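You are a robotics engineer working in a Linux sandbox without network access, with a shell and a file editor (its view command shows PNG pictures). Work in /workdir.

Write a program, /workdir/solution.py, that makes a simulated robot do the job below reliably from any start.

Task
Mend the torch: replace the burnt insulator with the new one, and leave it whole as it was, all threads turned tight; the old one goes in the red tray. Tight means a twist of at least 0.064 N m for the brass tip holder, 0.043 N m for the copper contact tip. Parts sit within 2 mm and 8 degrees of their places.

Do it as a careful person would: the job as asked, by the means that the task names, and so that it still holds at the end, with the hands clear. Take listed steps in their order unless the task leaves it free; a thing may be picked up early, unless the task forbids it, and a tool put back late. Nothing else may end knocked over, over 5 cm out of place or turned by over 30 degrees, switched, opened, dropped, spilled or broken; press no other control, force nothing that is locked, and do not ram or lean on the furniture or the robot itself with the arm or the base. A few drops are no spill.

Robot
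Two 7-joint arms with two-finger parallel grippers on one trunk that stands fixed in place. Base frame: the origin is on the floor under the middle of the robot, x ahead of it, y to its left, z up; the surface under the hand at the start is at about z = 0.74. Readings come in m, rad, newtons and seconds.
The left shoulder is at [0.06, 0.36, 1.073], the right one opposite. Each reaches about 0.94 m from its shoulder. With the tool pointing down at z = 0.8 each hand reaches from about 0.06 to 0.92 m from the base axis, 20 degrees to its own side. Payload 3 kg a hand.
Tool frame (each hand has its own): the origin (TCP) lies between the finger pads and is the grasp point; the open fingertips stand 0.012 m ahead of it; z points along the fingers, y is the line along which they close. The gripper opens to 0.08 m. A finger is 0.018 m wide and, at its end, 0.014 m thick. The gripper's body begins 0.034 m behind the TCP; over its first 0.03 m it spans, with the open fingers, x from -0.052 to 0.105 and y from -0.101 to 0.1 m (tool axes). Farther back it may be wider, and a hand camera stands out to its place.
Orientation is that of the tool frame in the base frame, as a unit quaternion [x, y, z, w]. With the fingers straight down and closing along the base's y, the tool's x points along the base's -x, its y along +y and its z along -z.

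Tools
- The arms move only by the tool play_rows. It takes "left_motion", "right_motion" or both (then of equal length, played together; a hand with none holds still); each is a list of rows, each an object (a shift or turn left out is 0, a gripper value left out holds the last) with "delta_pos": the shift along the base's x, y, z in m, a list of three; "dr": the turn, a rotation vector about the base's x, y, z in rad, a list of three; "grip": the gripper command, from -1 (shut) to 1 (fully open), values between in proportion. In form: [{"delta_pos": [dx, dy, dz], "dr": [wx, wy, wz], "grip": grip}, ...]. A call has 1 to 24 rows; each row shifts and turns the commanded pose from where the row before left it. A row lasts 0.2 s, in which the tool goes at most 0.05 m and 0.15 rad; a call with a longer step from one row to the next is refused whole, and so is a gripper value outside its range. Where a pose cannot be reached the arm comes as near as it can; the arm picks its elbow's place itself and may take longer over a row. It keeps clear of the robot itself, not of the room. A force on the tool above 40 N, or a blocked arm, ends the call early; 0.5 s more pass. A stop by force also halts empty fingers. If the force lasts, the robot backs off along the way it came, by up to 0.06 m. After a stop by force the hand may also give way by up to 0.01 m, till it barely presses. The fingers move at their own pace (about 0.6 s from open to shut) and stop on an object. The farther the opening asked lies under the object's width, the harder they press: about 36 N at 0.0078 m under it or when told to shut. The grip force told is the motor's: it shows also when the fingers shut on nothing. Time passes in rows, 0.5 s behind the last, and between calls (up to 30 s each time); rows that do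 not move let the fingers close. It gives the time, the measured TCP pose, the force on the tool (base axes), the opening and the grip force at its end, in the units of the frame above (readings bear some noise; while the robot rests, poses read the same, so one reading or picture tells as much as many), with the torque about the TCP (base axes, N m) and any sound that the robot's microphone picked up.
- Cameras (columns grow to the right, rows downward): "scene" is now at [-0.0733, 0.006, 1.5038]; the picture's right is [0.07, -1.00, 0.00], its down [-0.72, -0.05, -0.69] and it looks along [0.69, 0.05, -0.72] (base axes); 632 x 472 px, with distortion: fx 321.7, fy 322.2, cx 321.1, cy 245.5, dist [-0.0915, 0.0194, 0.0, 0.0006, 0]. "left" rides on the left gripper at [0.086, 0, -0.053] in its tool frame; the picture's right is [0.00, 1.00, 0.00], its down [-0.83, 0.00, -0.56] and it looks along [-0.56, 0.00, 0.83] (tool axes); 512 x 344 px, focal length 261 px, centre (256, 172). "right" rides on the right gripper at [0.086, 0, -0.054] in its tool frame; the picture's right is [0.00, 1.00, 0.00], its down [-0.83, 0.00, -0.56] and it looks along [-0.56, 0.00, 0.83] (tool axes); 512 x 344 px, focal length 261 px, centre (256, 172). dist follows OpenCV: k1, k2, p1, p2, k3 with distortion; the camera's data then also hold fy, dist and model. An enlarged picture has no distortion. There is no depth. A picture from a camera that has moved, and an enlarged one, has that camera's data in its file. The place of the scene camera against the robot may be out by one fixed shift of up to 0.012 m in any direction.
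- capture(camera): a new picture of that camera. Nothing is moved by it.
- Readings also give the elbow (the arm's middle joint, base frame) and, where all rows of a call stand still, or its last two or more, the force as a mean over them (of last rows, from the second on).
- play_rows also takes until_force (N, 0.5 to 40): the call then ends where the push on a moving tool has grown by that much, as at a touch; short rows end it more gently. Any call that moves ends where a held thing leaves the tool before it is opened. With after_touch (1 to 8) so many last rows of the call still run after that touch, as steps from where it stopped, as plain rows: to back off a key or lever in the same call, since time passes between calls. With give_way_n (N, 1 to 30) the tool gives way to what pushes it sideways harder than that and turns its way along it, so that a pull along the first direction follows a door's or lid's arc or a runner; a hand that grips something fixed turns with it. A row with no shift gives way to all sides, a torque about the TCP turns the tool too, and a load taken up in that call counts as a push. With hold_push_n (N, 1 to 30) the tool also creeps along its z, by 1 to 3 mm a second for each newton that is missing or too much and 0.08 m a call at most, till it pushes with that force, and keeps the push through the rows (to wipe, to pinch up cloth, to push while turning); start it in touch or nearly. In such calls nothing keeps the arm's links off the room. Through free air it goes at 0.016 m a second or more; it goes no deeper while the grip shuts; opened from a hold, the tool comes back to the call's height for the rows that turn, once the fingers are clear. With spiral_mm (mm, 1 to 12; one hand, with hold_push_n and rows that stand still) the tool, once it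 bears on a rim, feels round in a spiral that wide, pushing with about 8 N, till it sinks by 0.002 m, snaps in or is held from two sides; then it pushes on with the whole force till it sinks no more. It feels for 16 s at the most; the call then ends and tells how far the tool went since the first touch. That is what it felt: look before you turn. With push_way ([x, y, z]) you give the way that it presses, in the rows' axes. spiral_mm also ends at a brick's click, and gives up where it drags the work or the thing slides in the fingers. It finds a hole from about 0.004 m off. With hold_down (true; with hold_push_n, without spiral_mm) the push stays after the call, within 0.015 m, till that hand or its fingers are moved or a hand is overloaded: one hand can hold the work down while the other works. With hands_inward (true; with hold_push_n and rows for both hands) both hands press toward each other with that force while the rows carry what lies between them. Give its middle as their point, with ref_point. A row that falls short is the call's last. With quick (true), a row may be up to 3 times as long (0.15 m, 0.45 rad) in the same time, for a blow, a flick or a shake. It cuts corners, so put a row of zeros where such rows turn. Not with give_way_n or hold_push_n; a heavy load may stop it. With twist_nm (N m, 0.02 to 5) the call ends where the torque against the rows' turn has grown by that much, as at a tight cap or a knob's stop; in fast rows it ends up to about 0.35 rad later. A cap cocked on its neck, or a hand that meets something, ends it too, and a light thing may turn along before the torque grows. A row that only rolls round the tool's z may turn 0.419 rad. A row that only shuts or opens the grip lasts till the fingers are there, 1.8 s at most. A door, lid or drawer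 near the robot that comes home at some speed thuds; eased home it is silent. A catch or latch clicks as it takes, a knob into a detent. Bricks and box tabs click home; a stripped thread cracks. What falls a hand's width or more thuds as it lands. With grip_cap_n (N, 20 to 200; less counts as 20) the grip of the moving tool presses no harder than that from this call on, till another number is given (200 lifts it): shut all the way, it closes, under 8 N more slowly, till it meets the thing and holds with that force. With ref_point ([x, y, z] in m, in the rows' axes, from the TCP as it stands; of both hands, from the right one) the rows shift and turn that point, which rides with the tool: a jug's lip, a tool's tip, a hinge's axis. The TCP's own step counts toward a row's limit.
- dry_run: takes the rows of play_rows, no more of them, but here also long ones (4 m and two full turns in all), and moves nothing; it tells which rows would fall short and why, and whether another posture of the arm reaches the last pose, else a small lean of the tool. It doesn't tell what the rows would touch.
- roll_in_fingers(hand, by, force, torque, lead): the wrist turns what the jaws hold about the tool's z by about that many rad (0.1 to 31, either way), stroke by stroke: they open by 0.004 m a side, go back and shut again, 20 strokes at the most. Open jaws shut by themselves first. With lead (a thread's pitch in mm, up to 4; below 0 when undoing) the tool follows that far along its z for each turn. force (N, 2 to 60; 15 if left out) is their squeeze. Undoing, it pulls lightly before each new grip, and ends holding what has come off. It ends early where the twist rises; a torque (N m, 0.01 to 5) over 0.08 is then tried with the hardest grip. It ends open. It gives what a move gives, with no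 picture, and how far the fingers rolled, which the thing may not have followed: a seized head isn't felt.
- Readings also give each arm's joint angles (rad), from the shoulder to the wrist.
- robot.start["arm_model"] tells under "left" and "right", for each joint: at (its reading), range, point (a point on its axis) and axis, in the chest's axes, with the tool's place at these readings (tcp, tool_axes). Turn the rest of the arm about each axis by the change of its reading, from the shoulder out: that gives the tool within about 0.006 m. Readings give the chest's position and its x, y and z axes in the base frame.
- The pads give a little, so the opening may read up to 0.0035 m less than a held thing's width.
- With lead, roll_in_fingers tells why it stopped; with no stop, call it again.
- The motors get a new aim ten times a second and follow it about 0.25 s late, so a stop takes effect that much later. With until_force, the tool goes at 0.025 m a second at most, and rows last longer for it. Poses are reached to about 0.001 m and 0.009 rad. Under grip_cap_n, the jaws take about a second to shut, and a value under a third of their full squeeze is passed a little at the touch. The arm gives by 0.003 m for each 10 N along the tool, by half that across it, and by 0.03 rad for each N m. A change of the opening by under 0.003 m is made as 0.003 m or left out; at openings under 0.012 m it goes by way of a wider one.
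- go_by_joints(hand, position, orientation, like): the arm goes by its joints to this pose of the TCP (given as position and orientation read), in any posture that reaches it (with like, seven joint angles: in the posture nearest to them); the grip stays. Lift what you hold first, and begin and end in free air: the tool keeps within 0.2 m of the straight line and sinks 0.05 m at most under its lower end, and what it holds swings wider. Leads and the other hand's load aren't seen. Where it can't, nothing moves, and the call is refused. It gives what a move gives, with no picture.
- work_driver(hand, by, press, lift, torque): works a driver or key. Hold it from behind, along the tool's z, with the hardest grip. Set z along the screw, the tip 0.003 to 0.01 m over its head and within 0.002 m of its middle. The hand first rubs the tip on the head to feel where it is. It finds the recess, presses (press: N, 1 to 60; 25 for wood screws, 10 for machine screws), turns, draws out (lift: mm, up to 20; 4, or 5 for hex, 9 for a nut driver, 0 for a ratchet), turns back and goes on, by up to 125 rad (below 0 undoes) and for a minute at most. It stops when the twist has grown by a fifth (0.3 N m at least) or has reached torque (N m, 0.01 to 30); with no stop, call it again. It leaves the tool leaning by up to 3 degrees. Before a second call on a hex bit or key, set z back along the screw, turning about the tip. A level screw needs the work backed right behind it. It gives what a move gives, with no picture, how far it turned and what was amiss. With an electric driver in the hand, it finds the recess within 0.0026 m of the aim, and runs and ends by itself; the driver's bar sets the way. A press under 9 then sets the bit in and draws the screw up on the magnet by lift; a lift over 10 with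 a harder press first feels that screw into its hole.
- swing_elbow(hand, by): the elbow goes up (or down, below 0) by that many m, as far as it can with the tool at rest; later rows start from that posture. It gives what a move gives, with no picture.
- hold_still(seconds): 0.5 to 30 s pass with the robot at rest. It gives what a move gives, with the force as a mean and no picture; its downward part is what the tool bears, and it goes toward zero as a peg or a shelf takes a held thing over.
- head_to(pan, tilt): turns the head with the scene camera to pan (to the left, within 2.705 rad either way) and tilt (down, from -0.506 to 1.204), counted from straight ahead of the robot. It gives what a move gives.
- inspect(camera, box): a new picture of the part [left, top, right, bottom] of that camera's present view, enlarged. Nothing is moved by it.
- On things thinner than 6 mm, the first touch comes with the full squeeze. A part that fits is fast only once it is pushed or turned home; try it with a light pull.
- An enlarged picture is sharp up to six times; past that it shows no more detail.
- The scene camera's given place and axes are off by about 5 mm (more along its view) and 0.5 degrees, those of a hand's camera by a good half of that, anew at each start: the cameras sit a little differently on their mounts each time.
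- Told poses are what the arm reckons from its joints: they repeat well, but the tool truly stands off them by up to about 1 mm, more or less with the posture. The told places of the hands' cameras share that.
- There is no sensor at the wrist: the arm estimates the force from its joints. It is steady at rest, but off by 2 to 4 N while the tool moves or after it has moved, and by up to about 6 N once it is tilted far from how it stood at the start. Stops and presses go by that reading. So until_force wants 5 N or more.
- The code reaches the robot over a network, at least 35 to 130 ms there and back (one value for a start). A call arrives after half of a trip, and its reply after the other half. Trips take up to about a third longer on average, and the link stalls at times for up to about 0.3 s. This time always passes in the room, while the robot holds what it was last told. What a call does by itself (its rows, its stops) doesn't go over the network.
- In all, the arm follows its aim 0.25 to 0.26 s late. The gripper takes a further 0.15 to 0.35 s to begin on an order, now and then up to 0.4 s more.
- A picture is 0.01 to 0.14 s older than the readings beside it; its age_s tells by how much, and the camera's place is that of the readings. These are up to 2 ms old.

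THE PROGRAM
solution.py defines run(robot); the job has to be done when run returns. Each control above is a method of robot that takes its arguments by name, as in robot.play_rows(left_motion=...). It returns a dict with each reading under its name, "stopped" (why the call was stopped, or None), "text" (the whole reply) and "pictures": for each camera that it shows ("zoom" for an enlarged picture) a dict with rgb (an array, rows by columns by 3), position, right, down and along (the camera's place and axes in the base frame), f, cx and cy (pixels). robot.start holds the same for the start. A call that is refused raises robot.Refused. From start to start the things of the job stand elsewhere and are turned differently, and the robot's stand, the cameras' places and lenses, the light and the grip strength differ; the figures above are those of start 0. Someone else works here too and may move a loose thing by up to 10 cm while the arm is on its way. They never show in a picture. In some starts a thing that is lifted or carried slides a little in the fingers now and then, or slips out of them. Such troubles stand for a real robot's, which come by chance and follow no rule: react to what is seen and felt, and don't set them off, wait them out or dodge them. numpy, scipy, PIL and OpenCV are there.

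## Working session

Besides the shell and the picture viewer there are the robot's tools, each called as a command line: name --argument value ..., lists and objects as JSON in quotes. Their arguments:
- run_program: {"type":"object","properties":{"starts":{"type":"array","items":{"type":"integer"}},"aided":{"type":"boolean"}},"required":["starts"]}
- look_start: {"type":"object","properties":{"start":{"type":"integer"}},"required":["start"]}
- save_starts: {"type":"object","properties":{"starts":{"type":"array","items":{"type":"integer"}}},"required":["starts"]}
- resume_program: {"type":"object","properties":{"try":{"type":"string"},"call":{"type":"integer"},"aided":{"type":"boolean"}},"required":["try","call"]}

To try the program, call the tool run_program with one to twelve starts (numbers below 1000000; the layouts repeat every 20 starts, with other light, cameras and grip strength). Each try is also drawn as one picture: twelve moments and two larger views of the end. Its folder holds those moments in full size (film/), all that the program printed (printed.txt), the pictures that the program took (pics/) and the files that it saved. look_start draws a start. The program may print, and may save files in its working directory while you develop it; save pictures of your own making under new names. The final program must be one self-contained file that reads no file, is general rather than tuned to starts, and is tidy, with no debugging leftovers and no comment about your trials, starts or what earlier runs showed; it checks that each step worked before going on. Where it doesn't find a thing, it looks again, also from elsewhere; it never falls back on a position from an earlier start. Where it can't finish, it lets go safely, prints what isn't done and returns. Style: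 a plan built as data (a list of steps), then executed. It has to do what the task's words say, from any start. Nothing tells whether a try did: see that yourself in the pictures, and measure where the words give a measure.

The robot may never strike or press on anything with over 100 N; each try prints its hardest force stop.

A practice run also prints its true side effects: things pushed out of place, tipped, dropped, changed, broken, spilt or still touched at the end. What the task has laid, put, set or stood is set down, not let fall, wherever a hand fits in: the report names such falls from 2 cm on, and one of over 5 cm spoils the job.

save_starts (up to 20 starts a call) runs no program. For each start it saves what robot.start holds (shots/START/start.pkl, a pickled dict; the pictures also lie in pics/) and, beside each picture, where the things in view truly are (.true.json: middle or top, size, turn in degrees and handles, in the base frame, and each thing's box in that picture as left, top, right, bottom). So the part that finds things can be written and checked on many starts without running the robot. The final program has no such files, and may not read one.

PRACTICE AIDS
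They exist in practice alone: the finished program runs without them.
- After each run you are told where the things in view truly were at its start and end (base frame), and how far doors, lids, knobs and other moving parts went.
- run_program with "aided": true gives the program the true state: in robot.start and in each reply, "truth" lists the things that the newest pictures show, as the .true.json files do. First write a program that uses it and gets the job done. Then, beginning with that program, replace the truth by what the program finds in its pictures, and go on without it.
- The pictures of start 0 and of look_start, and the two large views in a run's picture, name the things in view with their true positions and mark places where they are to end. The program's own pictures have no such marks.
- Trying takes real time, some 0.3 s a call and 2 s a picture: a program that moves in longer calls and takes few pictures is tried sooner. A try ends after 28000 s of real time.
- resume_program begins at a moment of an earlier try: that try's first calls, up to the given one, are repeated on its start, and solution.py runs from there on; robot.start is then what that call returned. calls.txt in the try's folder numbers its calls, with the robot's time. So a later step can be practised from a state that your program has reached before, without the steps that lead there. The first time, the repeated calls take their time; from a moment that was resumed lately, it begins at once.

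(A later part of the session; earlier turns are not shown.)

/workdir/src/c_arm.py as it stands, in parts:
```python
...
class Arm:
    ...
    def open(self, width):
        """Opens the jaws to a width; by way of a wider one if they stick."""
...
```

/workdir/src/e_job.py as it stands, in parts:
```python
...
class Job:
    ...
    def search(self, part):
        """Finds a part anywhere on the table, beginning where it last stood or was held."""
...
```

```bash
cd /workdir && cat src/c_arm.py
```

```text
# ---------------------------------------------------------------- the arms

FINGERS_DOWN = np.diag([-1.0, 1.0, -1.0])
LENS_PLACE = np.array([0.086, 0.0, -0.0535])
LENS_AXES = np.array([[0.0, -0.8264, -0.563], [1.0, 0.0, 0.0], [0.0, -0.563, 0.8264]])
MOST_ROWS = 24          # in one call
STILL = {"delta_pos": [0.0, 0.0, 0.0]}
REST_POSTURE = [0.0, -0.9, 0.0, 2.65, 0.0, 1.37, 0.0]


def attitude_of(yaw, tilt=0.0):
    """The tool's axes. At yaw 0 its camera looks ahead; a tilt above 0 raises the camera."""
    return turned(UP, yaw) @ FINGERS_DOWN @ turned(LEFT, tilt)


def finger_depth(tilt):
    """How far the lowest corner of a finger is under the TCP."""
    return FINGERTIP * math.cos(tilt) + 0.009 * abs(math.sin(tilt))


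class Head:
    """The scene camera."""

    def __init__(self, robot):
        self.robot = robot
        self.view = View(robot.start["pictures"]["scene"])

    def look(self, point=None, half_width=0.03):
        """A picture, enlarged round a point if one is given."""
        if point is None:
            self.view = View(self.robot.capture(camera="scene")["pictures"]["scene"])
            return self.view
        box = self.view.box_round(point, half_width)
        return View(self.robot.inspect(camera="scene", box=box)["pictures"]["zoom"])


class Arm:
    """One arm with its hand camera. It keeps account of the pose that it was told to take."""

    def __init__(self, robot, side, readings):
        self.robot, self.side, self.readings = robot, side, readings
        self.sign = 1 if side == "left" else -1
        self.shoulder = np.array([0.06, 0.36 * self.sign, 1.073])
        self.home = np.array([0.33, 0.48 * self.sign, 1.13])
        self.aim, self.aim_axes = self.position, self.attitude
        self.yaw = off_by(heading_of(self.aim_axes[:, 1]) - 90 * DEG, 2 * math.pi)
        self.tilt = 0.0
        self.lens = robot.start["pictures"][side]
        self.tint = None                # the table's colour in this camera
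        self.mount = np.zeros(6)
        self.lens_place, self.lens_axes = LENS_PLACE, LENS_AXES
        self.axis = None                # where the torch's axis meets the table
        self.snapped = False
        self.held = None
        self.width = 0.0                # of the held part between the jaws
        self.offset = None              # its foot in the tool frame
        self.held_axes = None           # its attitude in the tool frame
        self.apparent = None            # where that foot seemed to be in the picture when it was gripped
        self.lean = 0.0                 # the tilt at which the held part is upright

    @property
    def position(self):
        return np.array(self.readings[self.side + "_position"])

    @property
    def attitude(self):
        return Rotation.from_quat(self.readings[self.side + "_orientation"]).as_matrix()

    @property
    def force(self):
        return np.array(self.readings[self.side + "_contact_force"])

    @property
    def opening(self):
        return self.readings[self.side + "_opening"]

    @property
    def foot(self):
        """Where the foot of the held part is."""
        return self.position + self.attitude @ self.offset

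    @property
    def twisted(self):
        """Tells whether the shoulder has wound itself up toward the ends of its joints."""
        angles = self.readings[self.side + "_joint angles"]
        return max(abs(angles[0]), abs(angles[2])) > 1.5

    def can_take(self, place, yaw, tilt):
        """Tells whether a pose is within reach. A strongly tilted hand has to lean away from the shoulder."""
        low, high = self.yaw_range(place)
        wrist = place - 0.2 * attitude_of(yaw, tilt)[:, 2]
        aside = off_by(heading_of(wrist - place) - heading_of(place - self.shoulder), 2 * math.pi)
        if abs(tilt) > 26 * DEG and abs(aside) > 95 * DEG:
            return False
        return low < yaw < high and 0.25 < apart(wrist, self.shoulder) < 0.77

    def nearest_to(self, place):
        """The nearest place from which the upright hand can overlook another."""
        spoke = at_height(place - self.shoulder, 0)
        place = place - unit(spoke) * max(np.linalg.norm(spoke) - 0.74, 0.0)
        return place + AHEAD * max(0.34 - place[0], 0.0)

    def place_over(self, spot, yaw, tilt):
        """Where the TCP is when the held part is over a spot and it, or a finger, comes down on it."""
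        points = body_points(self.held, self.offset, self.held_axes) @ attitude_of(yaw, tilt).T
        return spot - at_height(points.mean(0), min(points[:, 2].min(), -finger_depth(tilt) - 0.001))

    def yaw_range(self, place):
        """The yaws that the last joint allows over a place."""
        bearing = heading_of(place - self.shoulder)
        return sorted(self.sign * limit + 0.5 * bearing for limit in (-200 * DEG, 65 * DEG))

    def play(self, rows, **options):
        """Plays rows; returns why they were cut short, or None."""
        stopped = None
        for first in range(0, len(rows), MOST_ROWS):
            reply = self.robot.play_rows(**{self.side + "_motion": rows[first:first + MOST_ROWS]}, **options)
            self.readings.update(reply)
            self.snapped |= "heard: snap" in reply["text"]
            stopped = reply["stopped"]
            if stopped:
                break
        return stopped

    def check_hold(self, stopped=None):
        """Raises Setback if the held part has left the jaws."""
        if self.held and stopped:
            self.play([STILL] * 2)
        if self.held and abs(self.opening - self.width) > 0.004:
            part, self.held = self.held, None
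            self.aim, self.aim_axes = self.position, self.attitude
            raise Setback(f"the {part.name} has left the {self.side} hand")

    def move(self, place, yaw=None, tilt=None, step=0.04, rest=0, **options):
        """Commands a straight move; returns why it was cut short, or None."""
        yaw, tilt = self.yaw if yaw is None else yaw, self.tilt if tilt is None else tilt
        start, shift = self.aim, place - self.aim
        swing = abs(yaw - self.yaw) + abs(tilt - self.tilt)
        count = max(1, math.ceil(np.linalg.norm(shift) / step - 0.01), math.ceil(swing / 0.13))
        rows, axes = [], self.aim_axes
        for share in np.arange(1, count + 1) / count:
            goal = attitude_of(self.yaw + share * (yaw - self.yaw), self.tilt + share * (tilt - self.tilt))
            turn = Rotation.from_matrix(goal @ axes.T).as_rotvec()
            turn *= min(1.0, 0.148 / max(np.linalg.norm(turn), 1e-9))
            rows.append({"delta_pos": (shift / count).tolist(), "dr": turn.tolist()})
            axes = Rotation.from_rotvec(turn).as_matrix() @ axes
        stopped = self.play(rows + [STILL] * rest, **options)
        self.aim, self.aim_axes = np.array(place), axes
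        if stopped and swing:
            self.take_stock(yaw)
        elif stopped:
            way = unit(shift + 1e-12)
            self.aim = start + way * ((self.position - start) @ way)
        else:
            self.yaw, self.tilt = yaw, tilt
        self.check_hold(stopped)
        return stopped

    def take_stock(self, yaw):
        """Takes the measured pose for the commanded one, on the way to a yaw."""
        self.aim, self.aim_axes = self.position, self.attitude
        middle = (self.yaw + yaw) / 2
        self.yaw = middle + off_by(heading_of(self.aim_axes[:, 1]) - 90 * DEG - middle, 2 * math.pi)
        self.tilt = math.atan2(self.aim_axes[2, 0], -self.aim_axes[2, 2])

    def go(self, place, yaw=None, tilt=None, step=0.04, within=0.0012):
        """Moves through free air and makes sure of having arrived."""
        for attempt in range(5):
            stopped = self.move(place, yaw, tilt, step, rest=1)
            if stopped:
                raise Trouble(f"the {self.side} arm was stopped: {stopped}")
            off = self.position - self.aim
            skew = Rotation.from_matrix(self.attitude @ self.aim_axes.T).as_rotvec()
            far = np.linalg.norm(off) > 0.0012 or np.linalg.norm(skew) > 0.012
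            # Small errors are mostly the joints' friction, so only a share of them is believed.
            share = 1.0 if far else 0.35
            self.aim = self.aim + share * off
            self.aim_axes = Rotation.from_rotvec(share * skew).as_matrix() @ self.aim_axes
            if not far and (np.linalg.norm(off) < within or attempt > 1):
                return
        self.take_stock(self.yaw)
        raise Setback(f"the {self.side} arm does not reach {np.round(place, 3)}")

    def rise(self, z):
        if self.aim[2] < z - 0.002 and self.move(at_height(self.aim, z), step=0.03, rest=1):
            raise Trouble(f"the {self.side} hand is caught on something")

    def park(self):
        """Takes the hand to its side of the robot, and there unwinds the shoulder if need be."""
        if apart(self.aim, self.home) > 0.01:
            self.rise(ROUGH_TABLE + TRAVEL + 0.04)
            self.move(self.home, 0.0, 0.0, rest=1)
        if self.twisted:
            self.readings.update(self.robot.go_by_joints(
                hand=self.side, position=self.home.tolist(), orientation=[0, 1, 0, 0], like=REST_POSTURE))
            self.take_stock(0.0)
        if np.linalg.norm(self.position - self.home) > 0.005:
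            self.go(self.home, 0.0, 0.0)

    def feel_down(self, place, force=5.0, step=0.0015):
        """Lowers the tool toward a place until something bears it; returns the height reached."""
        reached = math.inf
        # A stop may be mere noise in the force, so it counts only once it comes twice.
        while self.move(place, step=step, until_force=force) and self.position[2] < reached - 0.0007:
            reached = self.position[2]
        return self.position[2]

    def line_up(self, foot, within):
        """Brings the held part's foot to a place from above, anew until the joints' friction lets it hit."""
        aim = foot - self.attitude @ self.offset
        for attempt in range(12):
            rows = [{"delta_pos": (aim + UP * 0.004 - self.aim).tolist()}] + [{"delta_pos": [0, 0, -0.002]}] * 2
            stopped = self.play(rows + [STILL])
            self.aim = aim
            self.check_hold(stopped)
            if apart(self.foot, foot) < within * (1 + attempt / 12):
                return
            aim = aim - at_height(self.foot - foot, 0) * 0.7

    def roll(self, angle):
        """Turns about the upright tool's axis, anticlockwise from above, following a held part's thread."""
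        climb = self.held.pitch * angle / (2 * math.pi) if self.held else 0.0
        count = max(1, math.ceil(abs(angle) / 0.35))
        stopped = self.play([{"delta_pos": [0, 0, climb / count], "dr": [0, 0, angle / count]}] * count)
        self.check_hold(stopped)
        if stopped:
            self.take_stock(self.yaw + angle)
            raise Trouble(f"the {self.side} wrist was stopped: {stopped}")
        self.aim, self.aim_axes = self.aim + UP * climb, turned(UP, angle) @ self.aim_axes
        self.yaw += angle

    def open(self, width):
        """Opens the jaws to a width; by way of a wider one if they stick."""
        for wanted in (width, 0.06, width, 0.08, width):
            self.play([{"grip": wanted / 0.04 - 1}])
            if abs(self.opening - width) < 0.0035:
                self.held = None
                return
        raise Trouble(f"the {self.side} hand does not open")

    def shut_on(self, part, foot, attitude=UPRIGHT, lean=0.0, width=None):
        """Grips a part and notes how it sits in the jaws."""
        self.lean, self.width = lean, width or part.width
        self.offset, self.held_axes = self.attitude.T @ (foot - self.position), self.attitude.T @ attitude
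        self.play([{"grip": -1.0}])
        self.play([STILL])
        self.held = part
        self.check_hold()

    def look(self, point=None, half_width=0.03):
        """A picture from the hand, enlarged round a point if one is given."""
        if point is None:
            return View(self.robot.capture(camera=self.side)["pictures"][self.side], self.mount)
        axes = self.attitude @ self.lens_axes
        camera = dict(self.lens, position=self.position + self.attitude @ self.lens_place,
                      right=axes[:, 0], down=axes[:, 1], along=axes[:, 2])
        box = View(camera, self.mount).box_round(point, half_width)
        return View(self.robot.inspect(camera=self.side, box=box)["pictures"]["zoom"], self.mount)

    def off_tint(self, view, part, foot, attitude=UPRIGHT):
        """How far the colour at a place in one of this camera's pictures is from that of a part."""
        return np.linalg.norm(tint_of(view, part, foot, attitude) - self.tint - part.tint)

    def pose_in(self, view):
        """The tool's place and axes when a picture was taken."""
        told = View(view.picture)
        axes = told.axes @ self.lens_axes.T
        return told.eye - axes @ self.lens_place, axes

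    def calibrate(self, mouth):
        """Finds how the camera sits on the hand by viewing the nozzle's mouth from all round."""
        sightings, lenses = [], []
        guess = np.r_[np.zeros(6), mouth]

        def misfit(x):
            errors = [x[:3] / 0.003, x[3:6] / 0.005, (x[6:] - mouth) / 0.02]
            for picture, seen in sightings:
                view = View(picture, x[:6])
                errors.append(((x[6:] - view.eye) @ view.axes - seen) @ sight_weights(seen))
            return np.concatenate(errors)

        for back, yaw, tilt in CALIBRATION_POSES:
            yaw, tilt = -self.sign * yaw * DEG, tilt * DEG
            self.go(guess[6:] - attitude_of(yaw, tilt)[:, 2] * back, yaw, tilt)
            view = self.look(guess[6:], 0.03 if sightings else 0.06)
            ways = (view.axes[:, 0], view.axes[:, 1], 8 * unit(guess[6:] - view.eye))
            reach = (0.025, 0.01, 0.008, 0.005)[min(len(sightings), 3)]
            found, match = fit_circles(view, guess[6:], MOUTH_RADII, ways, (reach, reach, 0.0012))
            if match < 0.35:
                continue
            told = View(view.picture)
            sightings.append((view.picture, (found - view.eye) @ view.axes))
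            lenses.append(self.attitude.T @ np.column_stack([told.eye - self.position, told.axes]))
            guess = least_squares(misfit, guess, x_scale=MM, loss="soft_l1", f_scale=2.0).x
            self.mount = guess[:6]
        if len(sightings) < len(CALIBRATION_POSES) - 2 or np.median(abs(misfit(guess)[9:])) > 2.5:
            raise Trouble(f"the {self.side} camera does not get a steady view of the nozzle")
        lens = np.median(lenses, axis=0)
        self.lens_place, self.lens_axes = lens[:, 0], Rotation.from_matrix(lens[:, 1:]).as_matrix()
        self.axis = guess[6:] - UP * MOUTH
        self.go(guess[6:] + UP * 0.08, 0.0, 0.0)


def sight_weights(seen):
    """Weights for an error in a sighting, which is much surer across the line of sight than along it."""
    along = np.outer(unit(seen), unit(seen))
    return along / (0.8 * MM) + (np.eye(3) - along) / (0.12 * MM)


MOUTH_RADII = (NOZZLE.outside[-1][1] * MM, NOZZLE.bore[0][1] * MM)
CALIBRATION_POSES = (       # the TCP's distance from the mouth; yaw and tilt in degrees
    (0.13, 0, 0), (0.05, 0, 0), (0.04, 90, 0), (0.08, 180, 0), (0.03, 180, 25), (0.025, 180, 0),
    (0.0, 180, 0), (0.0, 90, 0), (0.0, 0, 0), (0.03, 0, -20), (0.03, -45, 0))
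```

```bash
cd /workdir && cat src/d_bench.py src/z_dev.py && cat build.sh final.py sub.py
```

```text
# ---------------------------------------------------------------- the bench

CELL = 0.002
CORNER = np.array([0.15, -0.6])
GRID = np.stack(np.meshgrid(*(CORNER[k] + CELL * np.arange(n) for k, n in enumerate((425, 700))),
                            indexing="ij"), -1)

# The torch's body as a chain of posts: along its heading, to the left, top, radius.
TORCH_BODY = ((0.0, 0.0, 0.112, 0.013), (0.025, 0.0, 0.092, 0.016), (0.06, 0.0, 0.087, 0.020),
              (0.125, 0.0, 0.040, 0.020), (0.16, -0.015, 0.025, 0.012), (0.175, -0.115, 0.025, 0.012))

# The hand as boxes in the tool frame: x from, x to, half width in y, z from, z to.
HAND_BOXES = ((-0.024, 0.024, 0.102, -0.11, -0.034), (-0.053, -0.024, 0.05, -0.085, -0.040),
              (0.024, 0.082, 0.03, -0.10, -0.042), (0.082, 0.108, 0.03, -0.10, -0.056),
              (-0.048, 0.048, 0.048, -0.29, -0.10))


def cell_of(places):
    index = np.round((np.asarray(places)[..., :2] - CORNER) / CELL).astype(int)
    index = np.clip(index, 0, np.array(GRID.shape[:2]) - 1)
    return index[..., 0], index[..., 1]


def cells_under(points):
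    """The cells under a convex thing with these points."""
    return hull_of(np.column_stack(cell_of(points)[::-1]), GRID.shape[:2])


def disc(place, radius):
    return np.linalg.norm(GRID - place[:2], axis=-1) < radius


def round_kernel(radius):
    size = 2 * round(radius / CELL) + 1
    return cv2.getStructuringElement(cv2.MORPH_ELLIPSE, (size, size))


def opened(mask, radius):
    return cv2.morphologyEx(mask.astype(np.uint8), cv2.MORPH_OPEN, round_kernel(radius)) > 0


def grown(mask, radius):
    return cv2.dilate(mask.astype(np.uint8), round_kernel(radius)) > 0


def depth_in(mask):
    """For each cell, how far it lies inside a mask."""
    return cv2.distanceTransform(mask.astype(np.uint8), cv2.DIST_L2, 5) * CELL


def blobs(mask):
    """The patches of a mask as (area, middle, own mask), the largest first."""
    count, labels, stats, middles = cv2.connectedComponentsWithStats(mask.astype(np.uint8))
    order = sorted(range(1, count), key=lambda k: -stats[k, cv2.CC_STAT_AREA])[:40]
    return [(stats[k, cv2.CC_STAT_AREA] * CELL ** 2, CORNER + middles[k][::-1] * CELL, labels == k) for k in order]


def box_points(x0, x1, y0, y1, z0, z1, spacing=0.006):
    ticks = [np.linspace(a, b, math.ceil((b - a) / spacing) + 1) for a, b in ((x0, x1), (y0, y1), (z0, z1))]
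    points = np.stack(np.meshgrid(*ticks), -1).reshape(-1, 3)
    return points[(np.isin(points[:, 0], (x0, x1)) | np.isin(points[:, 1], (y0, y1)) | (points[:, 2] == z1))]


HAND_POINTS = np.vstack([box_points(x0, x1, -y, y, z0, z1, 0.009) for x0, x1, y, z0, z1 in HAND_BOXES])


def finger_points(opening):
    finger = np.vstack([box_points(-0.009, 0.009, opening / 2, opening / 2 + 0.014, -0.01, FINGERTIP, 0.004),
                        box_points(-0.014, 0.014, opening / 2, opening / 2 + 0.03, -0.034, -0.012)])
    return np.vstack([finger, finger * [1, -1, 1]])


class TopView:
    """A picture laid flat on the plane at height z, in colours counted from the table's."""

    def __init__(self, view, z, table_tint, hand=None):
        self.view, self.z = view, z
        points = np.dstack([GRID, np.full(GRID.shape[:2], z)])
        pixels = view.pixel(points)
        self.tints = sample(view.tints() - table_tint, pixels)
        self.shown = view.shows(points)
        if hand is not None:
            self.shown &= sample(hand, pixels) == 0

    def tinted(self, tint, within):
        return self.shown & (np.linalg.norm(self.tints - tint, axis=-1) < within)

    def bare(self):
        return self.tinted((0, 0), 0.16) | self.tinted(TINT_SHADOW, 0.1)

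    def clutter(self):
        return self.shown & ~self.bare()

    def cover(self, points):
        """The cells that a convex thing with these points hides."""
        return cells_under(self.view.behind(points, self.z))


def finger_mask(arm, view):
    """The pixels that the hand's own fingers, and what they hold, may hide."""
    place, axes = arm.pose_in(view)
    inner = 0.0 if arm.held else arm.opening / 2
    section = ((inner, 0.017), (arm.opening / 2 + 0.018, 0.017), (inner, -0.04), (0.09, -0.04))
    bodies = [np.array([(x, side * y, z) for x in (-0.016, 0.016) for y, z in section]) for side in (1, -1)]
    if arm.held:
        bodies.append(body_points(arm.held, arm.offset, arm.held_axes))
    mask = np.uint8(255) * np.any([hull_of(view.pixel(place + body @ axes.T), view.size[::-1]) for body in bodies], 0)
    return cv2.dilate(mask, np.ones((15, 15), np.uint8)) if arm.held else mask


class Bench:
    """What stands on the table and how high, for choosing where the hands and parts may go."""

    def __init__(self, axis, heading):
        self.axis, self.heading = axis, heading
        self.level = axis[2]
        self.stack = [BURNT, SPACER, HOLDER, DIFFUSER, TIP, NOZZLE]     # what is on the torch
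        self.places = {}            # part: its foot and attitude, for the parts on the table
        self.clutter = np.ones(GRID.shape[:2], bool)
        self.seen, self.tray, self.walls, self.block = np.zeros((4, *GRID.shape[:2]), bool)
        self.fixtures = self.seen.copy()                                # what stood there before the job began

    def top_of_torch(self, without=None):
        """The height of the torch over the table, with all that is on it but for one part."""
        return max([STUD_TOP] + [part.seat + part.height for part in self.stack if part is not without])

    def torch_posts(self, margin):
        """The torch and its stand as many round posts, each given by points on its rims."""
        posts = [(0.0, 0.0, self.top_of_torch(), NOZZLE.radius)]
        for a, b in zip(TORCH_BODY, TORCH_BODY[1:]):
            posts.extend(np.linspace(a, b, 10))
        return [self.axis + turned(UP, self.heading) @ [along, left, 0]
                + np.vstack([circle(radius + margin, height, 16)[0] for height in (0, top)])
                for along, left, top, radius in posts]

    def parts_in(self, top):
        """The cells of a top view that the parts with known places hide."""
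        hidden = np.zeros(GRID.shape[:2], bool)
        for part, place in self.places.items():
            hidden |= top.cover(body_points(part, *place, margin=0.005))
        return hidden

    def update(self, top):
        """Takes in a top view, and strikes from it what the torch hides."""
        for post in self.torch_posts(0.004):
            top.shown &= ~top.cover(post)
        clutter = top.clutter() & (self.block | ~self.parts_in(top))
        self.clutter[top.shown] = opened(clutter, CELL)[top.shown]
        self.seen |= top.shown
        self.tray[top.shown] = False
        for area, _, red in blobs(opened(top.tinted(TINT_TRAY, 0.5), 0.004))[:1]:
            if area > 0.0015:
                self.tray |= hull_of(np.argwhere(red)[:, ::-1], red.shape)
        beyond = GRID[..., 0] > self.axis[0] + 0.1
        self.walls = opened(self.clutter & ~grown(self.tray, 0.01), 0.04) & beyond

    def heights(self, without=None):
        """The height of everything over the table, but for one part."""
        heights = np.where(self.clutter, TRAY_RIM + 0.002, 0.0).astype(np.float32)
        heights[depth_in(self.tray) > 0.014] = 0.0
        heights[self.clutter & grown(self.block, 0.016)] = BLOCK_TOP - 0.001
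        heights += np.minimum(depth_in(self.walls) * 3, 0.3)
        parts = [body_points(part, *place, margin=0.0005) for part, place in self.places.items() if part is not without]
        for points in self.torch_posts(0.0005) + parts:
            np.maximum(heights, cells_under(points) * np.float32(points[:, 2].max() - self.level), out=heights)
        return heights

    def clearances(self, poses, without=None):
        """For each (arm, place, yaw, tilt, opening), the room round a hand that comes down like that.

        It is a little below 0 where only the fingers may brush something, and -1 where the hand cannot go.
        """
        heights = self.heights(without)
        margins = (0.0, 0.002, 0.004, 0.008, 0.014, 0.022)
        maps = [cv2.dilate(heights, round_kernel(margin)) for margin in margins]
        tools = {opening: np.vstack([HAND_POINTS, finger_points(opening)]) for opening in {pose[4] for pose in poses}}
        forearm = box_points(0, 0.15, -0.08, 0.08, 0, 0, 0.01)

        def room(arm, place, yaw, tilt, opening):
            if not arm.can_take(place, yaw, tilt):
                return -1.0
            axes = attitude_of(yaw, tilt)
            wrist = forearm @ turned(UP, heading_of(arm.shoulder - place)).T - 0.145 * axes[:, 2]
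            points = place + np.vstack([wrist, tools[opening] @ axes.T])
            over, cells = points[:, 2] - arm.axis[2], cell_of(points)
            touching = over <= heights[cells]
            if touching[:len(wrist) + len(HAND_POINTS)].any():
                return -1.0
            free = [margin for margin, tops in zip(margins, maps) if (over > tops[cells]).all()]
            return max(free, default=-0.004 - 0.0001 * touching.sum())

        return np.array([room(*pose) for pose in poses])

    def in_tray(self, place):
        return depth_in(self.tray)[cell_of(place)] > 0.006

    def floor_at(self, place):
        """The height over the table of what a part at a place rests on."""
        return BLOCK_TOP if self.block[cell_of(place)] else TRAY_FLOOR * self.in_tray(place)

    def suspects(self, part, top, last):
        """Patches of a top view that may be a part, first those of its colour and near where it last was."""
        odd = top.clutter() & ~top.tinted(TINT_TRAY, 0.5) & ~self.parts_in(top)
        odd &= grown(opened(top.bare() | self.tray, 0.012), 0.05) & ~grown(self.walls, 0.01)
        odd &= ~grown(self.fixtures, CELL) | (depth_in(self.block) > 0.004) & ~top.tinted(TINT_BLOCK, 0.25)
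        odd &= ~grown(self.tray, 0.006) | (depth_in(self.tray) > 0.004)
        tinted = top.tinted(part.tint, 0.15 + 0.3 * np.linalg.norm(part.tint))
        size = 2 * part.radius * (part.height + part.radius)
        ranked = []
        for doubt, mask in ((0.0, odd & tinted), (1.0, odd)):
            for area, middle, _ in blobs(opened(mask, CELL)):
                if 0.12 * size < area < 3 * size and apart(middle, self.axis) < 0.7:
                    ranked.append((doubt + abs(math.log(area / size)) + apart(middle, last) / 0.15, *middle))
        return [at_height(suspect[1:], top.z) for suspect in sorted(ranked)[:6]]

    def free_spots(self, part, arm, wanted):
        """Places where an arm can set a part down and take it again, the handiest first."""
        heights = self.heights(part)
        room, from_tall = depth_in((heights == 0) & ~self.tray), depth_in(heights < 0.045)
        good = (room > 0.045) & (from_tall > 0.13) & disc(arm.shoulder, 0.74) & ~disc(arm.shoulder, 0.3)
        if part is NOZZLE and not arm.lean:
            for place in (self.axis, *GRID[self.block][::20], *(foot for foot, _ in self.places.values())):
                good &= ~disc(place, 0.15)
        cost = np.linalg.norm(GRID - wanted[:2], axis=-1) + 3 * np.maximum(part.grip + 0.012 - room, 0)
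        spots = []
        while good.any() and len(spots) < (80 if arm.lean else 1):
            spots.append(at_height(GRID[good][cost[good].argmin()], arm.axis[2]))
            good &= ~disc(spots[-1], 0.025)
        if not spots:
            raise Trouble(f"there is no room to set the {part.name} down")
        return spots


# ================= development tail =================
import pickle as _pk, time as _tm
from PIL import Image as _Im, ImageDraw as _Dr
np.set_printoptions(precision=2, suppress=True, linewidth=200)
def _log(*a):
    with open('log.txt', 'a') as f: print(*a, file=f)
class _Spy:
    def __init__(s, robot): s._r = robot; s.truth = {}; s.n = 0; s.t = 0; s.take(robot.start)
    def take(s, r):
        for t in r.get('truth') or []: s.truth[t['name']] = t
        s.fresh = [t['name'] for t in r.get('truth') or []]
        s.t = r.get('time_s', s.t)
    def __getattr__(s, k):
        a = getattr(s._r, k)
        if k in ('start', 'Refused') or not callable(a): return a
        def f(**kw):
            r = a(**kw); s.n += 1; s.take(r)
            if 'left_position' in r:
                with open('joints.txt', 'a') as fj: print(s.n, k, *r['left_position'], *r['left_joint angles'], *r['left_elbow'], *r['right_position'], *r['right_joint angles'], *r['right_elbow'], file=fj)
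            for line in r['text'].split('\n'):
                if 'heard' in line: _log(f'   [{s.n}] {line[:100]}')
            if r.get('stopped') and 'until_force' not in kw: _log(f'   [{s.n}] STOP', str(r['stopped'])[:140])
            elif r.get('stopped'):
                with open('stops.txt', 'a') as fj: print(s.n, kw['until_force'], r['stopped'], file=fj)
            return r
        return f
_S = {}
_KEY = {'burnt': 'burnt', 'new i': 'new ins', 'blue ': 'spacer', 'white': 'diffuser', 'brass': 'holder', 'coppe': 'contact tip', 'silve': 'nozzle'}
def note(what, part, place, view=None, job=None, axis=UP, **k):
    spy = _S['spy']
    if job is not None:
        _S['job'] = job
        _log(f"== [{spy.n}] t={spy.t} {k['title']}")
        if job.bench is not None:
            st = {a: {x: y for x, y in vars(getattr(job, a)).items() if x not in ('robot', 'readings', 'lens')} for a in ('left', 'right')}
            st['job'] = {x: y for x, y in vars(job).items() if x not in ('head', 'left', 'right', 'arms', 'bench')}
            st['bench'] = dict(vars(job.bench)); st['title'] = k['title']; st['n'] = spy.n
            import zlib; open(f'state_{spy.n:04d}.pkl', 'wb').write(zlib.compress(_pk.dumps(_plain(st))))
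            h = job.bench.heights()
            im = np.dstack([np.where(job.bench.tray, 255, np.minimum(h * 1500, 255)), np.where(h > 0, 80 + np.minimum(h * 800, 175), 0), job.bench.walls * 160]).astype(np.uint8)
            _Im.fromarray(im[::-1, ::-1]).save(f'map_{spy.n:04d}.png')
        return
    s = f"[{spy.n}] {what} {part.name.split()[-1][:6] if part else ''}"
    if place is not None: s += ' @' + str(np.round(np.array(place) * 1e3, 1))
    if part is not None and view is not None:
        for n in spy.fresh:
            if _KEY[part.name[:5]] in n and 'centre' in spy.truth[n]:
                t = spy.truth[n]
                s += f" err={np.round((place + axis * part.height / 2 - t['centre']) * 1e3, 1)} tilt={t['tilt']} yaw={t['yaw']}"
    for a, b in k.items():
        if a in ('moved', 'short', 'rise', 'opening'): b = np.array(b) * 1e3
        s += f' {a}={b if isinstance(b, str) else np.round(b, 2)}'
    _log(' '.join(s.split()))
def _plain(x):
    if isinstance(x, Part): return 'PART:' + x.name
    if isinstance(x, dict): return {_plain(a): _plain(b) for a, b in x.items()}
    if isinstance(x, list): return [_plain(a) for a in x]
    return x
def _unplain(x):
    if isinstance(x, str) and x.startswith('PART:'): return [p for p in (BURNT, NEW, SPACER, DIFFUSER, HOLDER, TIP, NOZZLE) if p.name == x[5:]][0]
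    if isinstance(x, dict): return {_unplain(a): _unplain(b) for a, b in x.items()}
    if isinstance(x, list): return [_unplain(a) for a in x]
    return x
_RESUME = None
_EXP = None
def _extra(arm):
    return [x[:260] for x in arm.readings['text'].split('\n') if not x.startswith(('time_s', 'left_', 'right_', 'chest', 'head pan')) and 'joints allow' not in x]
def _true(job, *names):
    job.left.look(); return [(t['name'][:10], t['centre'], t['yaw'], t['tilt']) for n, t in _S['spy'].truth.items() if any(k in n for k in names) and 'centre' in t]
def _dropper(parts, seed=0):
    """dev only: drops each of these parts once instead of putting it aside"""
    todo = list(parts); plain = Job.put_aside
    def put_aside(job, arm, part):
        if part not in todo: return plain(job, arm, part)
        todo.remove(part)
        rng = np.random.default_rng(seed + int(arm.axis[1] * 1e5) % 1000 + len(todo))
        spot = arm.axis + [-0.15, (0.33 if part is NOZZLE else 0.12) if arm is job.left else 0.05, 0] + rng.uniform(-0.02, 0.02, 3)
        if part.either_way_up or part is HOLDER:
            yaw, tilt, h = rng.uniform(-100, -60) * DEG * arm.sign, 80 * DEG, 0.26
        else:
            yaw, tilt, h = rng.uniform(-200, 40) * DEG, 22 * DEG, 0.25
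        job.travel(arm, at_height(spot, arm.axis[2] + 0.33), yaw)
        arm.go(at_height(spot, arm.axis[2] + h), yaw, tilt)
        arm.play([{'grip': 0.2}] + [STILL] * 6); arm.held = None
        arm.go(at_height(spot, arm.axis[2] + 0.3), 0.0, 0.0)
        _log('DROPPED', _true(job, _KEY[part.name[:5]]))
        raise Setback('dropped on purpose')
    Job.put_aside = put_aside
_run = run
def run(robot):
    global PLAN
    t0 = _tm.time()
    _S['spy'] = spy = _Spy(robot)
    if _RESUME:
        import base64, zlib
        st = _unplain(_pk.loads(zlib.decompress(base64.b64decode(_RESUME))))
        start = dict(robot.hold_still(seconds=0.5)); start['pictures'] = {c: robot.capture(camera=c)['pictures'][c] for c in ('scene', 'left', 'right')}
        spy.start = start; spy.n = st['n'] + 4
        init = Job.__init__
        def resumed(self, r):
            init(self, r)
            for a in ('left', 'right'): vars(getattr(self, a)).update(st[a])
            if 'stack' in st['job']: st['bench']['stack'] = st['job'].pop('stack')
            if 'standing' in st['bench']: st['bench']['places'] = {p: (f, UPRIGHT) for p, f in st['bench'].pop('standing').items()}
            vars(self).update(st['job']); self.missed = []
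            self.bench = Bench(st['bench']['axis'], st['bench']['heading']); vars(self.bench).update(st['bench'])
        Job.__init__ = resumed
        PLAN = PLAN[[p[0] for p in PLAN].index(st['title']):]
        if _EXP: PLAN = (('experiment', _EXP, ()),)
    try:
        _run(spy)
    finally:
        print('calls', spy.n, 'time', spy.t, 'real', round(_tm.time() - t0))
#!/bin/bash
# build.sh [state file]: development build, optionally resuming from a saved state
cd /workdir; cat src/[a-y]_*.py src/z_dev.py > solution.py
[ -n "$1" ] && echo "_RESUME = '$(base64 -w0 $1)'" >> solution.py
python3 -c "import solution"
"""Builds the final solution.py from src (without the development notes) and lints it a little."""
import ast, glob, re, collections
text = ''.join(open(f).read() for f in sorted(glob.glob('src/[a-e]_*.py')))
text = ''.join(l for l in text.splitlines(True) if not re.match(r'\s*note\(', l))
assert 'note(' not in text
open('solution.py', 'w').write(text)
tree = ast.parse(text)
for n, l in enumerate(text.split('\n'), 1):
    if len(l) > 120: print('long', n, len(l), l.strip()[:60])
    if l != l.rstrip(): print('trailing', n)
loads = collections.Counter([n.id for n in ast.walk(tree) if isinstance(n, ast.Name) and isinstance(n.ctx, ast.Load)] +
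                            [n.attr for n in ast.walk(tree) if isinstance(n, ast.Attribute) and isinstance(n.ctx, ast.Load)])
for n in ast.walk(tree):
    if isinstance(n, (ast.FunctionDef, ast.ClassDef)) and not loads[n.name] and n.name not in ('run', '__init__'): print('unused def', n.name)
    if isinstance(n, ast.Attribute) and isinstance(n.ctx, ast.Store) and not loads[n.attr]: print('unused attr', n.attr)
    if isinstance(n, ast.FunctionDef):
        used = {m.id for m in ast.walk(n) if isinstance(m, ast.Name) and isinstance(m.ctx, ast.Load)}
        for name in {m.id for m in ast.walk(n) if isinstance(m, ast.Name) and isinstance(m.ctx, ast.Store)} | {a.arg for a in n.args.args}:
            if name not in used and name not in ('_', 'self'): print('unused local', n.name, name)
for n in tree.body:
    if isinstance(n, ast.Assign):
        for m in ast.walk(n.targets[0]):
            if isinstance(m, ast.Name) and not loads[m.id]: print('unused global', m.id)
print(len(text.split('\n')), 'lines')
def sub(path, *pairs):
    path='/workdir/src/'+path
    s=open(path).read()
    for a,b in pairs:
        assert s.count(a)==1,(path,a,s.count(a))
        s=s.replace(a,b)
    open(path,'w').write(s)
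```

```bash
cd /workdir && cp -r src old/src_v6 && ls runs | tail -20 && ls runs/052 && for r in runs/04* runs/05*; do grep -h "identify" $r/*/log.txt 2>/dev/null; done | awk '{print}' | sed -E 's/^\[[0-9]+\] //' | cut -c1-210 | sort | awk '{print}' | head -150
```

```text
050_start1012
050_start1013
050_start1014
050_start1015
050_start1016
050_start1017
050_start1018
050_start1019
050_start1024
050_start1029
050_start1049
051_start1017
052_start60
052_start61
052_start62
052_start63
052_start64
052_start65
052_start66
052_start67ls: cannot access 'runs/052': No such file or directory
```

```bash
cd /workdir && ls runs/052_start60; cat > /tmp/id.py <<'E'
import glob,re,collections
rows=collections.defaultdict(list)
for f in sorted(glob.glob('runs/0[3-5]*/log.txt')):
    for l in open(f):
        m=re.match(r'\[(\d+)\] identify (\w+) @\[(.*?)\] (.*)',l)
        if m:
            mt=re.search(r'match=\[(.*?)\]',l); t=re.search(r'tint=([\d.]+)',l); o=re.search(r'out=(\w+)',l); up=re.search(r'up=(-?[\d.]+)',l); e=re.search(r'err=\[(.*?)\]',l)
            if not mt or not t or not o: continue
            best=max(map(float,mt.group(1).split()))
            if float(t.group(1))<0.42 and o.group(1)=='True' and best>0.2:
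                rows[m.group(2)].append((best,float(t.group(1)),up.group(1) if up else '', f.split('/')[1], e.group(1) if e else ''))
for k,v in rows.items():
    v.sort(); print(k,len(v)); 
    for x in v[:9]: print('   ',x)
E
python3 /tmp/id.py
```

```text
calls.txt
film
film.png
joints.txt
log.txt
map_0057.png
map_0068.png
map_0185.png
map_0280.png
map_0389.png
map_0472.png
map_0523.png
map_0548.png
map_0584.png
map_0624.png
map_0719.png
map_0933.png
map_1048.png
map_1086.png
map_1091.png
pics
printed.txt
solution.py
state_0057.pkl
state_0068.pkl
state_0185.pkl
state_0280.pkl
state_0389.pkl
state_0472.pkl
state_0523.pkl
state_0548.pkl
state_0584.pkl
state_0624.pkl
state_0719.pkl
state_0933.pkl
state_1048.pkl
state_1086.pkl
state_1091.pkl
stops.txt
insula 99
    (0.45, 0.06, '0.0', '052_start67', '-0.8 -0.6 0.6')
    (0.52, 0.09, '1.0', '044_start48', '-1.2 0.2 -0.9')
    (0.52, 0.09, '1.0', '046_start48', '-1.4 -0.2 -0.9')
    (0.53, 0.07, '1.0', '034_start18', ' 0.2 -0.2 0.3')
    (0.53, 0.09, '1.0', '034_start14', '0. 0.9 0.5')
    (0.53, 0.09, '1.0', '034_start15', '-0.3 0.8 -0.2')
    (0.53, 0.09, '1.0', '044_start27', '-1.3 -1. -0. ')
    (0.53, 0.09, '1.0', '044_start29', '0.4 0.5 1. ')
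    (0.53, 0.09, '1.0', '044_start49', '-1.1 -0. 0.3')
holder 5
    (0.39, 0.15, '-0.12', '033_start19', '-0.2 -0.1 1.4')
    (0.42, 0.12, '-0.12', '052_start67', '-1. -0.1 -0.6')
    (0.42, 0.15, '-0.12', '052_start61', '-0.1 0.5 0.6')
    (0.42, 0.27, '1.0', '044_start21', '0.3 0.7 1.5')
    (0.43, 0.22, '1.0', '052_start65', '')
diffus 7
    (0.65, 0.04, '1.0', '033_start19', '-0.1 0.1 1.4')
    (0.66, 0.04, '1.0', '052_start62', ' 0.2 0.4 -0.3')
    (0.67, 0.05, '1.0', '052_start60', '')
    (0.68, 0.09, '0.0', '052_start65', '-0.8 0. 1.2')
    (0.76, 0.13, '0.0', '052_start60', '-0.7 -1.7 0.1')
    (0.8, 0.02, '0.0', '052_start63', '-1.5 0.9 0.8')
    (0.81, 0.19, '0.0', '052_start66', '0.8 0.2 1.4')
nozzle 14
    (0.28, 0.15, '1.0', '034_start7', ' 6.4 -68.3 33.3')
    (0.28, 0.15, '1.0', '034_start7', ' 6.7 -68.5 33.3')
    (0.29, 0.15, '1.0', '034_start7', ' 6.4 -68.3 33.3')
    (0.29, 0.15, '1.0', '034_start7', ' 6.9 -68.5 33.3')
    (0.29, 0.15, '1.0', '034_start7', ' 7.2 -68.8 33.3')
    (0.31, 0.16, '1.0', '034_start7', ' -14.5 2.4 -222.7')
    (0.33, 0.18, '1.0', '034_start7', ' -54.1 19.8 -222.7')
    (0.43, 0.18, '0.0', '052_start60', ' 1.8 -3.8 -0.4')
    (0.46, 0.11, '0.0', '052_start65', '-2. -1.6 0.7')
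ring 21
    (0.29, 0.23, '0.0', '052_start62', '')
    (0.3, 0.17, '0.0', '052_start62', '')
    (0.3, 0.18, '0.0', '052_start62', '')
    (0.31, 0.15, '0.0', '052_start62', '')
    (0.31, 0.19, '0.0', '052_start62', '')
    (0.57, 0.24, '0.0', '047_start59', ' 0.3 -0.4 0.6')
    (0.59, 0.21, '0.0', '044_start59', ' 0.4 -0.9 0.6')
    (0.59, 0.22, '0.0', '044_start59', ' 0.2 -1.1 0.6')
    (0.59, 0.22, '0.0', '047_start59', ' 0.1 -1.1 0.6')
tip 9
    (0.36, 0.08, '0.0', '052_start61', ' 1.1 -0.5 0.6')
    (0.37, 0.12, '0.0', '052_start64', '0.4 0.2 1.2')
    (0.38, 0.12, '0.0', '052_start64', '0.7 0.4 1.2')
    (0.38, 0.13, '0.0', '052_start64', ' 0.7 -0.1 1.2')
    (0.38, 0.13, '0.0', '052_start64', '0.7 0.2 1.2')
    (0.38, 0.13, '0.0', '052_start64', '0.9 0. 1.2')
    (0.39, 0.12, '0.0', '052_start64', '0.7 0.4 1.2')
    (0.4, 0.12, '0.0', '052_start64', '0.6 0.4 1.2')
    (0.44, 0.09, '0.0', '052_start67', '-1. -1.1 0.6')
```

```bash
cd /workdir && grep -n -A60 "fit the diffuser" runs/052_start60/log.txt | cut -c1-200 | head -90
```

```text
135:== [719] t=1053.4 fit the diffuser
136-[723] room diffus @[430.2 99.2 756.1] room=22.0 pose=[0. 0.] opening=32.0 arm=left
137-[727] sight diffus @[430.3 99.5 740.1] err=[-0.7 -0.5 0.1] tilt=180 yaw=149.0 match=0.65 tint=0.18 moved=[0.11 0.31 0. ]
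138-[730] sight diffus @[430.2 99.4 740.1] err=[-0.8 -0.6 0.1] tilt=180 yaw=149.0 match=0.62 tint=0.15 moved=[-0.09 -0.11 0. ]
139-[735] sight diffus @[430.1 99.4 740.1] err=[-0.9 -0.6 0.1] tilt=180 yaw=149.0 match=0.55 tint=0.18 moved=[-0.16 -0.01 0. ]
140-[743] in hand diffus @[549.5 18.5 932.7] err=[ 0.5 -0.5 -0.3] tilt=180 yaw=148.0 match=0.4 moved=[-0. -1.47 0.92]
141-[745] probe diffus @[550.1 19.2 918.3] moved=[ 0.22 -0.05 0.2 ] force=[-0.6 3.4 8. ]
142-[748] probe diffus @[550.6 19. 918.3] moved=[ 0.72 -0.22 0.2 ] force=[-1.6 3.1 9.4]
143-[751] probe diffus @[549.6 18.8 918.3] moved=[-0.28 -0.45 0.2 ] force=[1.5 5.4 6. ]
144-[754] probe diffus @[550.1 19.7 918.3] moved=[0.22 0.45 0.2 ] force=[-0.1 3.5 8.8]
145-[757] probe diffus @[550. 18.8 918.4] moved=[ 0.12 -0.45 0.3 ] force=[0.6 2.9 8. ]
146-[761] probe diffus @[549.6 19.6 918.3] moved=[-0.28 0.35 0.2 ] force=[1.1 2.9 7.3]
147-[771] probe diffus @[550.5 18.5 918.3] moved=[ 0.62 -0.72 0.2 ] force=[0.3 2.2 5.5]
148-[772] SLIP why=the white gas diffuser does not go onto the torch
149-[772] room diffus @[429.6 100.8 755.6] room=22.0 pose=[0. 0.] opening=32.0 arm=left
150-[775] room diffus @[429.6 100.8 755.6] room=22.0 pose=[0. 0.] opening=32.0 arm=left
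151-[783] sight diffus @[428.3 100.4 740.1] err=[-0.7 -0.6 0.1] tilt=180 yaw=147.0 match=0.64 tint=0.17 moved=[-1.39 0.01 0. ]
152-[785] room diffus @[428.3 100.4 756.1] room=22.0 pose=[0. 0.] opening=32.0 arm=left
153-[790] sight diffus @[428.4 100. 740.1] err=[-0.6 -1. 0.1] tilt=180 yaw=147.0 match=0.64 tint=0.31 moved=[ 0.08 -0.36 0. ]
154-[793] sight diffus @[428.4 100. 740.1] err=[-0.6 -1. 0.1] tilt=180 yaw=147.0 match=0.63 tint=0.16 moved=[0.02 0.02 0. ]
155-[798] sight diffus @[428.1 100.2 740.1] err=[-0.9 -0.8 0.1] tilt=180 yaw=147.0 match=0.57 tint=0.15 moved=[-0.27 0.21 0. ]
156-[805] in hand diffus @[548.9 18.5 930.4] err=[-0.1 -0.5 0.4] tilt=180 yaw=145.0 match=0.4 moved=[ 0. -0.46 2.31]
157-[805] SLIP why=the white gas diffuser has slid in the fingers
158-[805] room diffus @[430.2 100.3 756.1] room=22.0 pose=[0. 0.] opening=32.0 arm=left
159-[808] room diffus @[430.2 100.3 756.1] room=22.0 pose=[0. 0.] opening=32.0 arm=left
160-[816] sight diffus @[429.9 99.1 740.1] err=[-0.1 -0.9 0.1] tilt=180 yaw=145.0 match=0.64 tint=0.13 moved=[-0.11 -0.43 0. ]
161-[818] room diffus @[429.9 99.1 756.1] room=22.0 pose=[0. 0.] opening=32.0 arm=left
162-[824] sight diffus @[429.8 99.2 740.1] err=[-0.2 -0.8 0.1] tilt=180 yaw=145.0 match=0.65 tint=0.14 moved=[-0.08 0.03 0. ]
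163-[827] sight diffus @[430. 99.4 740.1] err=[-0. -0.6 0.1] tilt=180 yaw=145.0 match=0.62 tint=0.05 moved=[0.18 0.24 0. ]
164-[832] sight diffus @[429.9 99.3 740.1] err=[-0.1 -0.7 0.1] tilt=180 yaw=145.0 match=0.58 tint=0.07 moved=[ 0.11 -0.11 0. ]
165-[839] in hand diffus @[549.7 19.4 931. ] err=[-0.3 -0.6 0. ] tilt=180 yaw=144.0 match=0.41 moved=[-0. -0.92 1.9 ]
166-[839] SLIP why=the white gas diffuser has slid in the fingers
167-[839] room diffus @[430.1 99.5 755.9] room=22.0 pose=[0. 0.] opening=32.0 arm=left
168-[842] room diffus @[430.1 99.5 755.9] room=22.0 pose=[0. 0.] opening=32.0 arm=left
169-[850] sight diffus @[429.9 98.6 740.1] err=[-0.1 -0.4 0.1] tilt=180 yaw=144.0 match=0.63 tint=0.06 moved=[-0.18 -0.97 0. ]
170-[852] room diffus @[429.9 98.6 756.1] room=22.0 pose=[0. 0.] opening=32.0 arm=left
171-[858] sight diffus @[424.6 96.7 740.1] err=[66.6 36.7 0.1] tilt=180 yaw=143.0 match=0.01 tint=0.29 moved=[-5.26 -1.88 0. ]
172-[858] SLIP why=the white gas diffuser is no longer where it stood
173-[863] identify diffus @[439.2 102.2 749.1] match=[0.01 0.03] up=0.0 tint=0.27 out=True
174-[869] identify diffus @[350.8 55.1 740.1] match=[0.67] up=1.0 tint=0.05 out=True
175-[870] room diffus @[350.8 55.1 756.1] room=22.0 pose=[-45. 0.] opening=32.0 arm=left
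176-[878] sight diffus @[350.2 55. 740.1] match=0.65 tint=0.32 moved=[-0.6 -0.07 0. ]
177-[881] sight diffus @[350.3 55. 740.1] match=0.61 tint=0.02 moved=[ 0.16 -0.04 0. ]
178-[886] sight diffus @[350.6 55.1 740.1] match=0.58 tint=0.05 moved=[0.36 0.06 0. ]
179-[893] in hand diffus @[550.1 18.8 932.5] err=[ 0.1 -1.2 -0.5] tilt=180 yaw=142.0 match=0.47 moved=[-0. -0.84 0.33]
180-[901] probe diffus @[550.2 19.3 918.3] moved=[0.4 0.07 0.2 ] force=[0. 5.1 9.9]
181-[908] probe diffus @[550.4 19.1 918.3] moved=[ 0.6 -0.13 0.2 ] force=[0.2 4. 8.3]
182-[914] probe diffus @[548.9 19.1 918.4] moved=[-0.97 -0.14 0.3 ] force=[0.4 2.7 7.3]
183-[922] probe diffus @[550. 19.7 918.4] moved=[0.19 0.44 0.3 ] force=[0.1 3.3 7.5]
184-[926] probe diffus @[549.7 19. 915.5] moved=[-0.1 -0.23 -2.6 ] force=[0.5 2.2 1.9]
185-[930] down diffus @[549.5 18.9 898.2] short=0.1 force=[2.1 1.1 1.3]
186-[933] sight diffus @[549.5 18.9 898.1] err=[-0.5 -1.1 0.1] tilt=180 yaw=142.0 match=0.63 tint=0.19 moved=[-0.32 -0.32 -3.04]
187-== [933] t=1347.3 screw the contact tip tight
188-[938] room tip @[572.1 194.4 765.6] room=14.0 pose=[0. 0.] opening=26.5 arm=left
189-[944] sight tip @[572. 193.7 746.1] err=[ 0. -1.3 0.1] tilt=0 yaw=120.0 match=0.34 tint=0.2 moved=[-0.08 -0.69 0. ]
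190-[948] sight tip @[572.8 194.2 746.1] err=[ 0.8 -0.8 0.1] tilt=0 yaw=120.0 match=0.43 tint=0.18 moved=[0.77 0.53 0. ]
191-[951] sight tip @[573.2 194.4 746.1] err=[ 1.2 -0.6 0.1] tilt=0 yaw=120.0 match=0.34 tint=0.21 moved=[1.21 0.17 0. ]
192-[958] in hand tip @[550.6 18.8 932.4] err=[ 0.6 -1.2 -0.6] tilt=0 yaw=122.0 match=0.38 moved=[ 0. -0.91 0.17]
193-[970] touch tip @[549.7 19. 916.3] moved=[-0.09 -0.27 0.2 ] force=[2.9 3.9 0.8]
194-[973] pull tip @[549.6 19.6 935.7] rise=0.0 force=[ 2.6 1.5 -4.5]
195-[1026] twist tip opening=11.0 mNm=-40.0 grip=41.4
```

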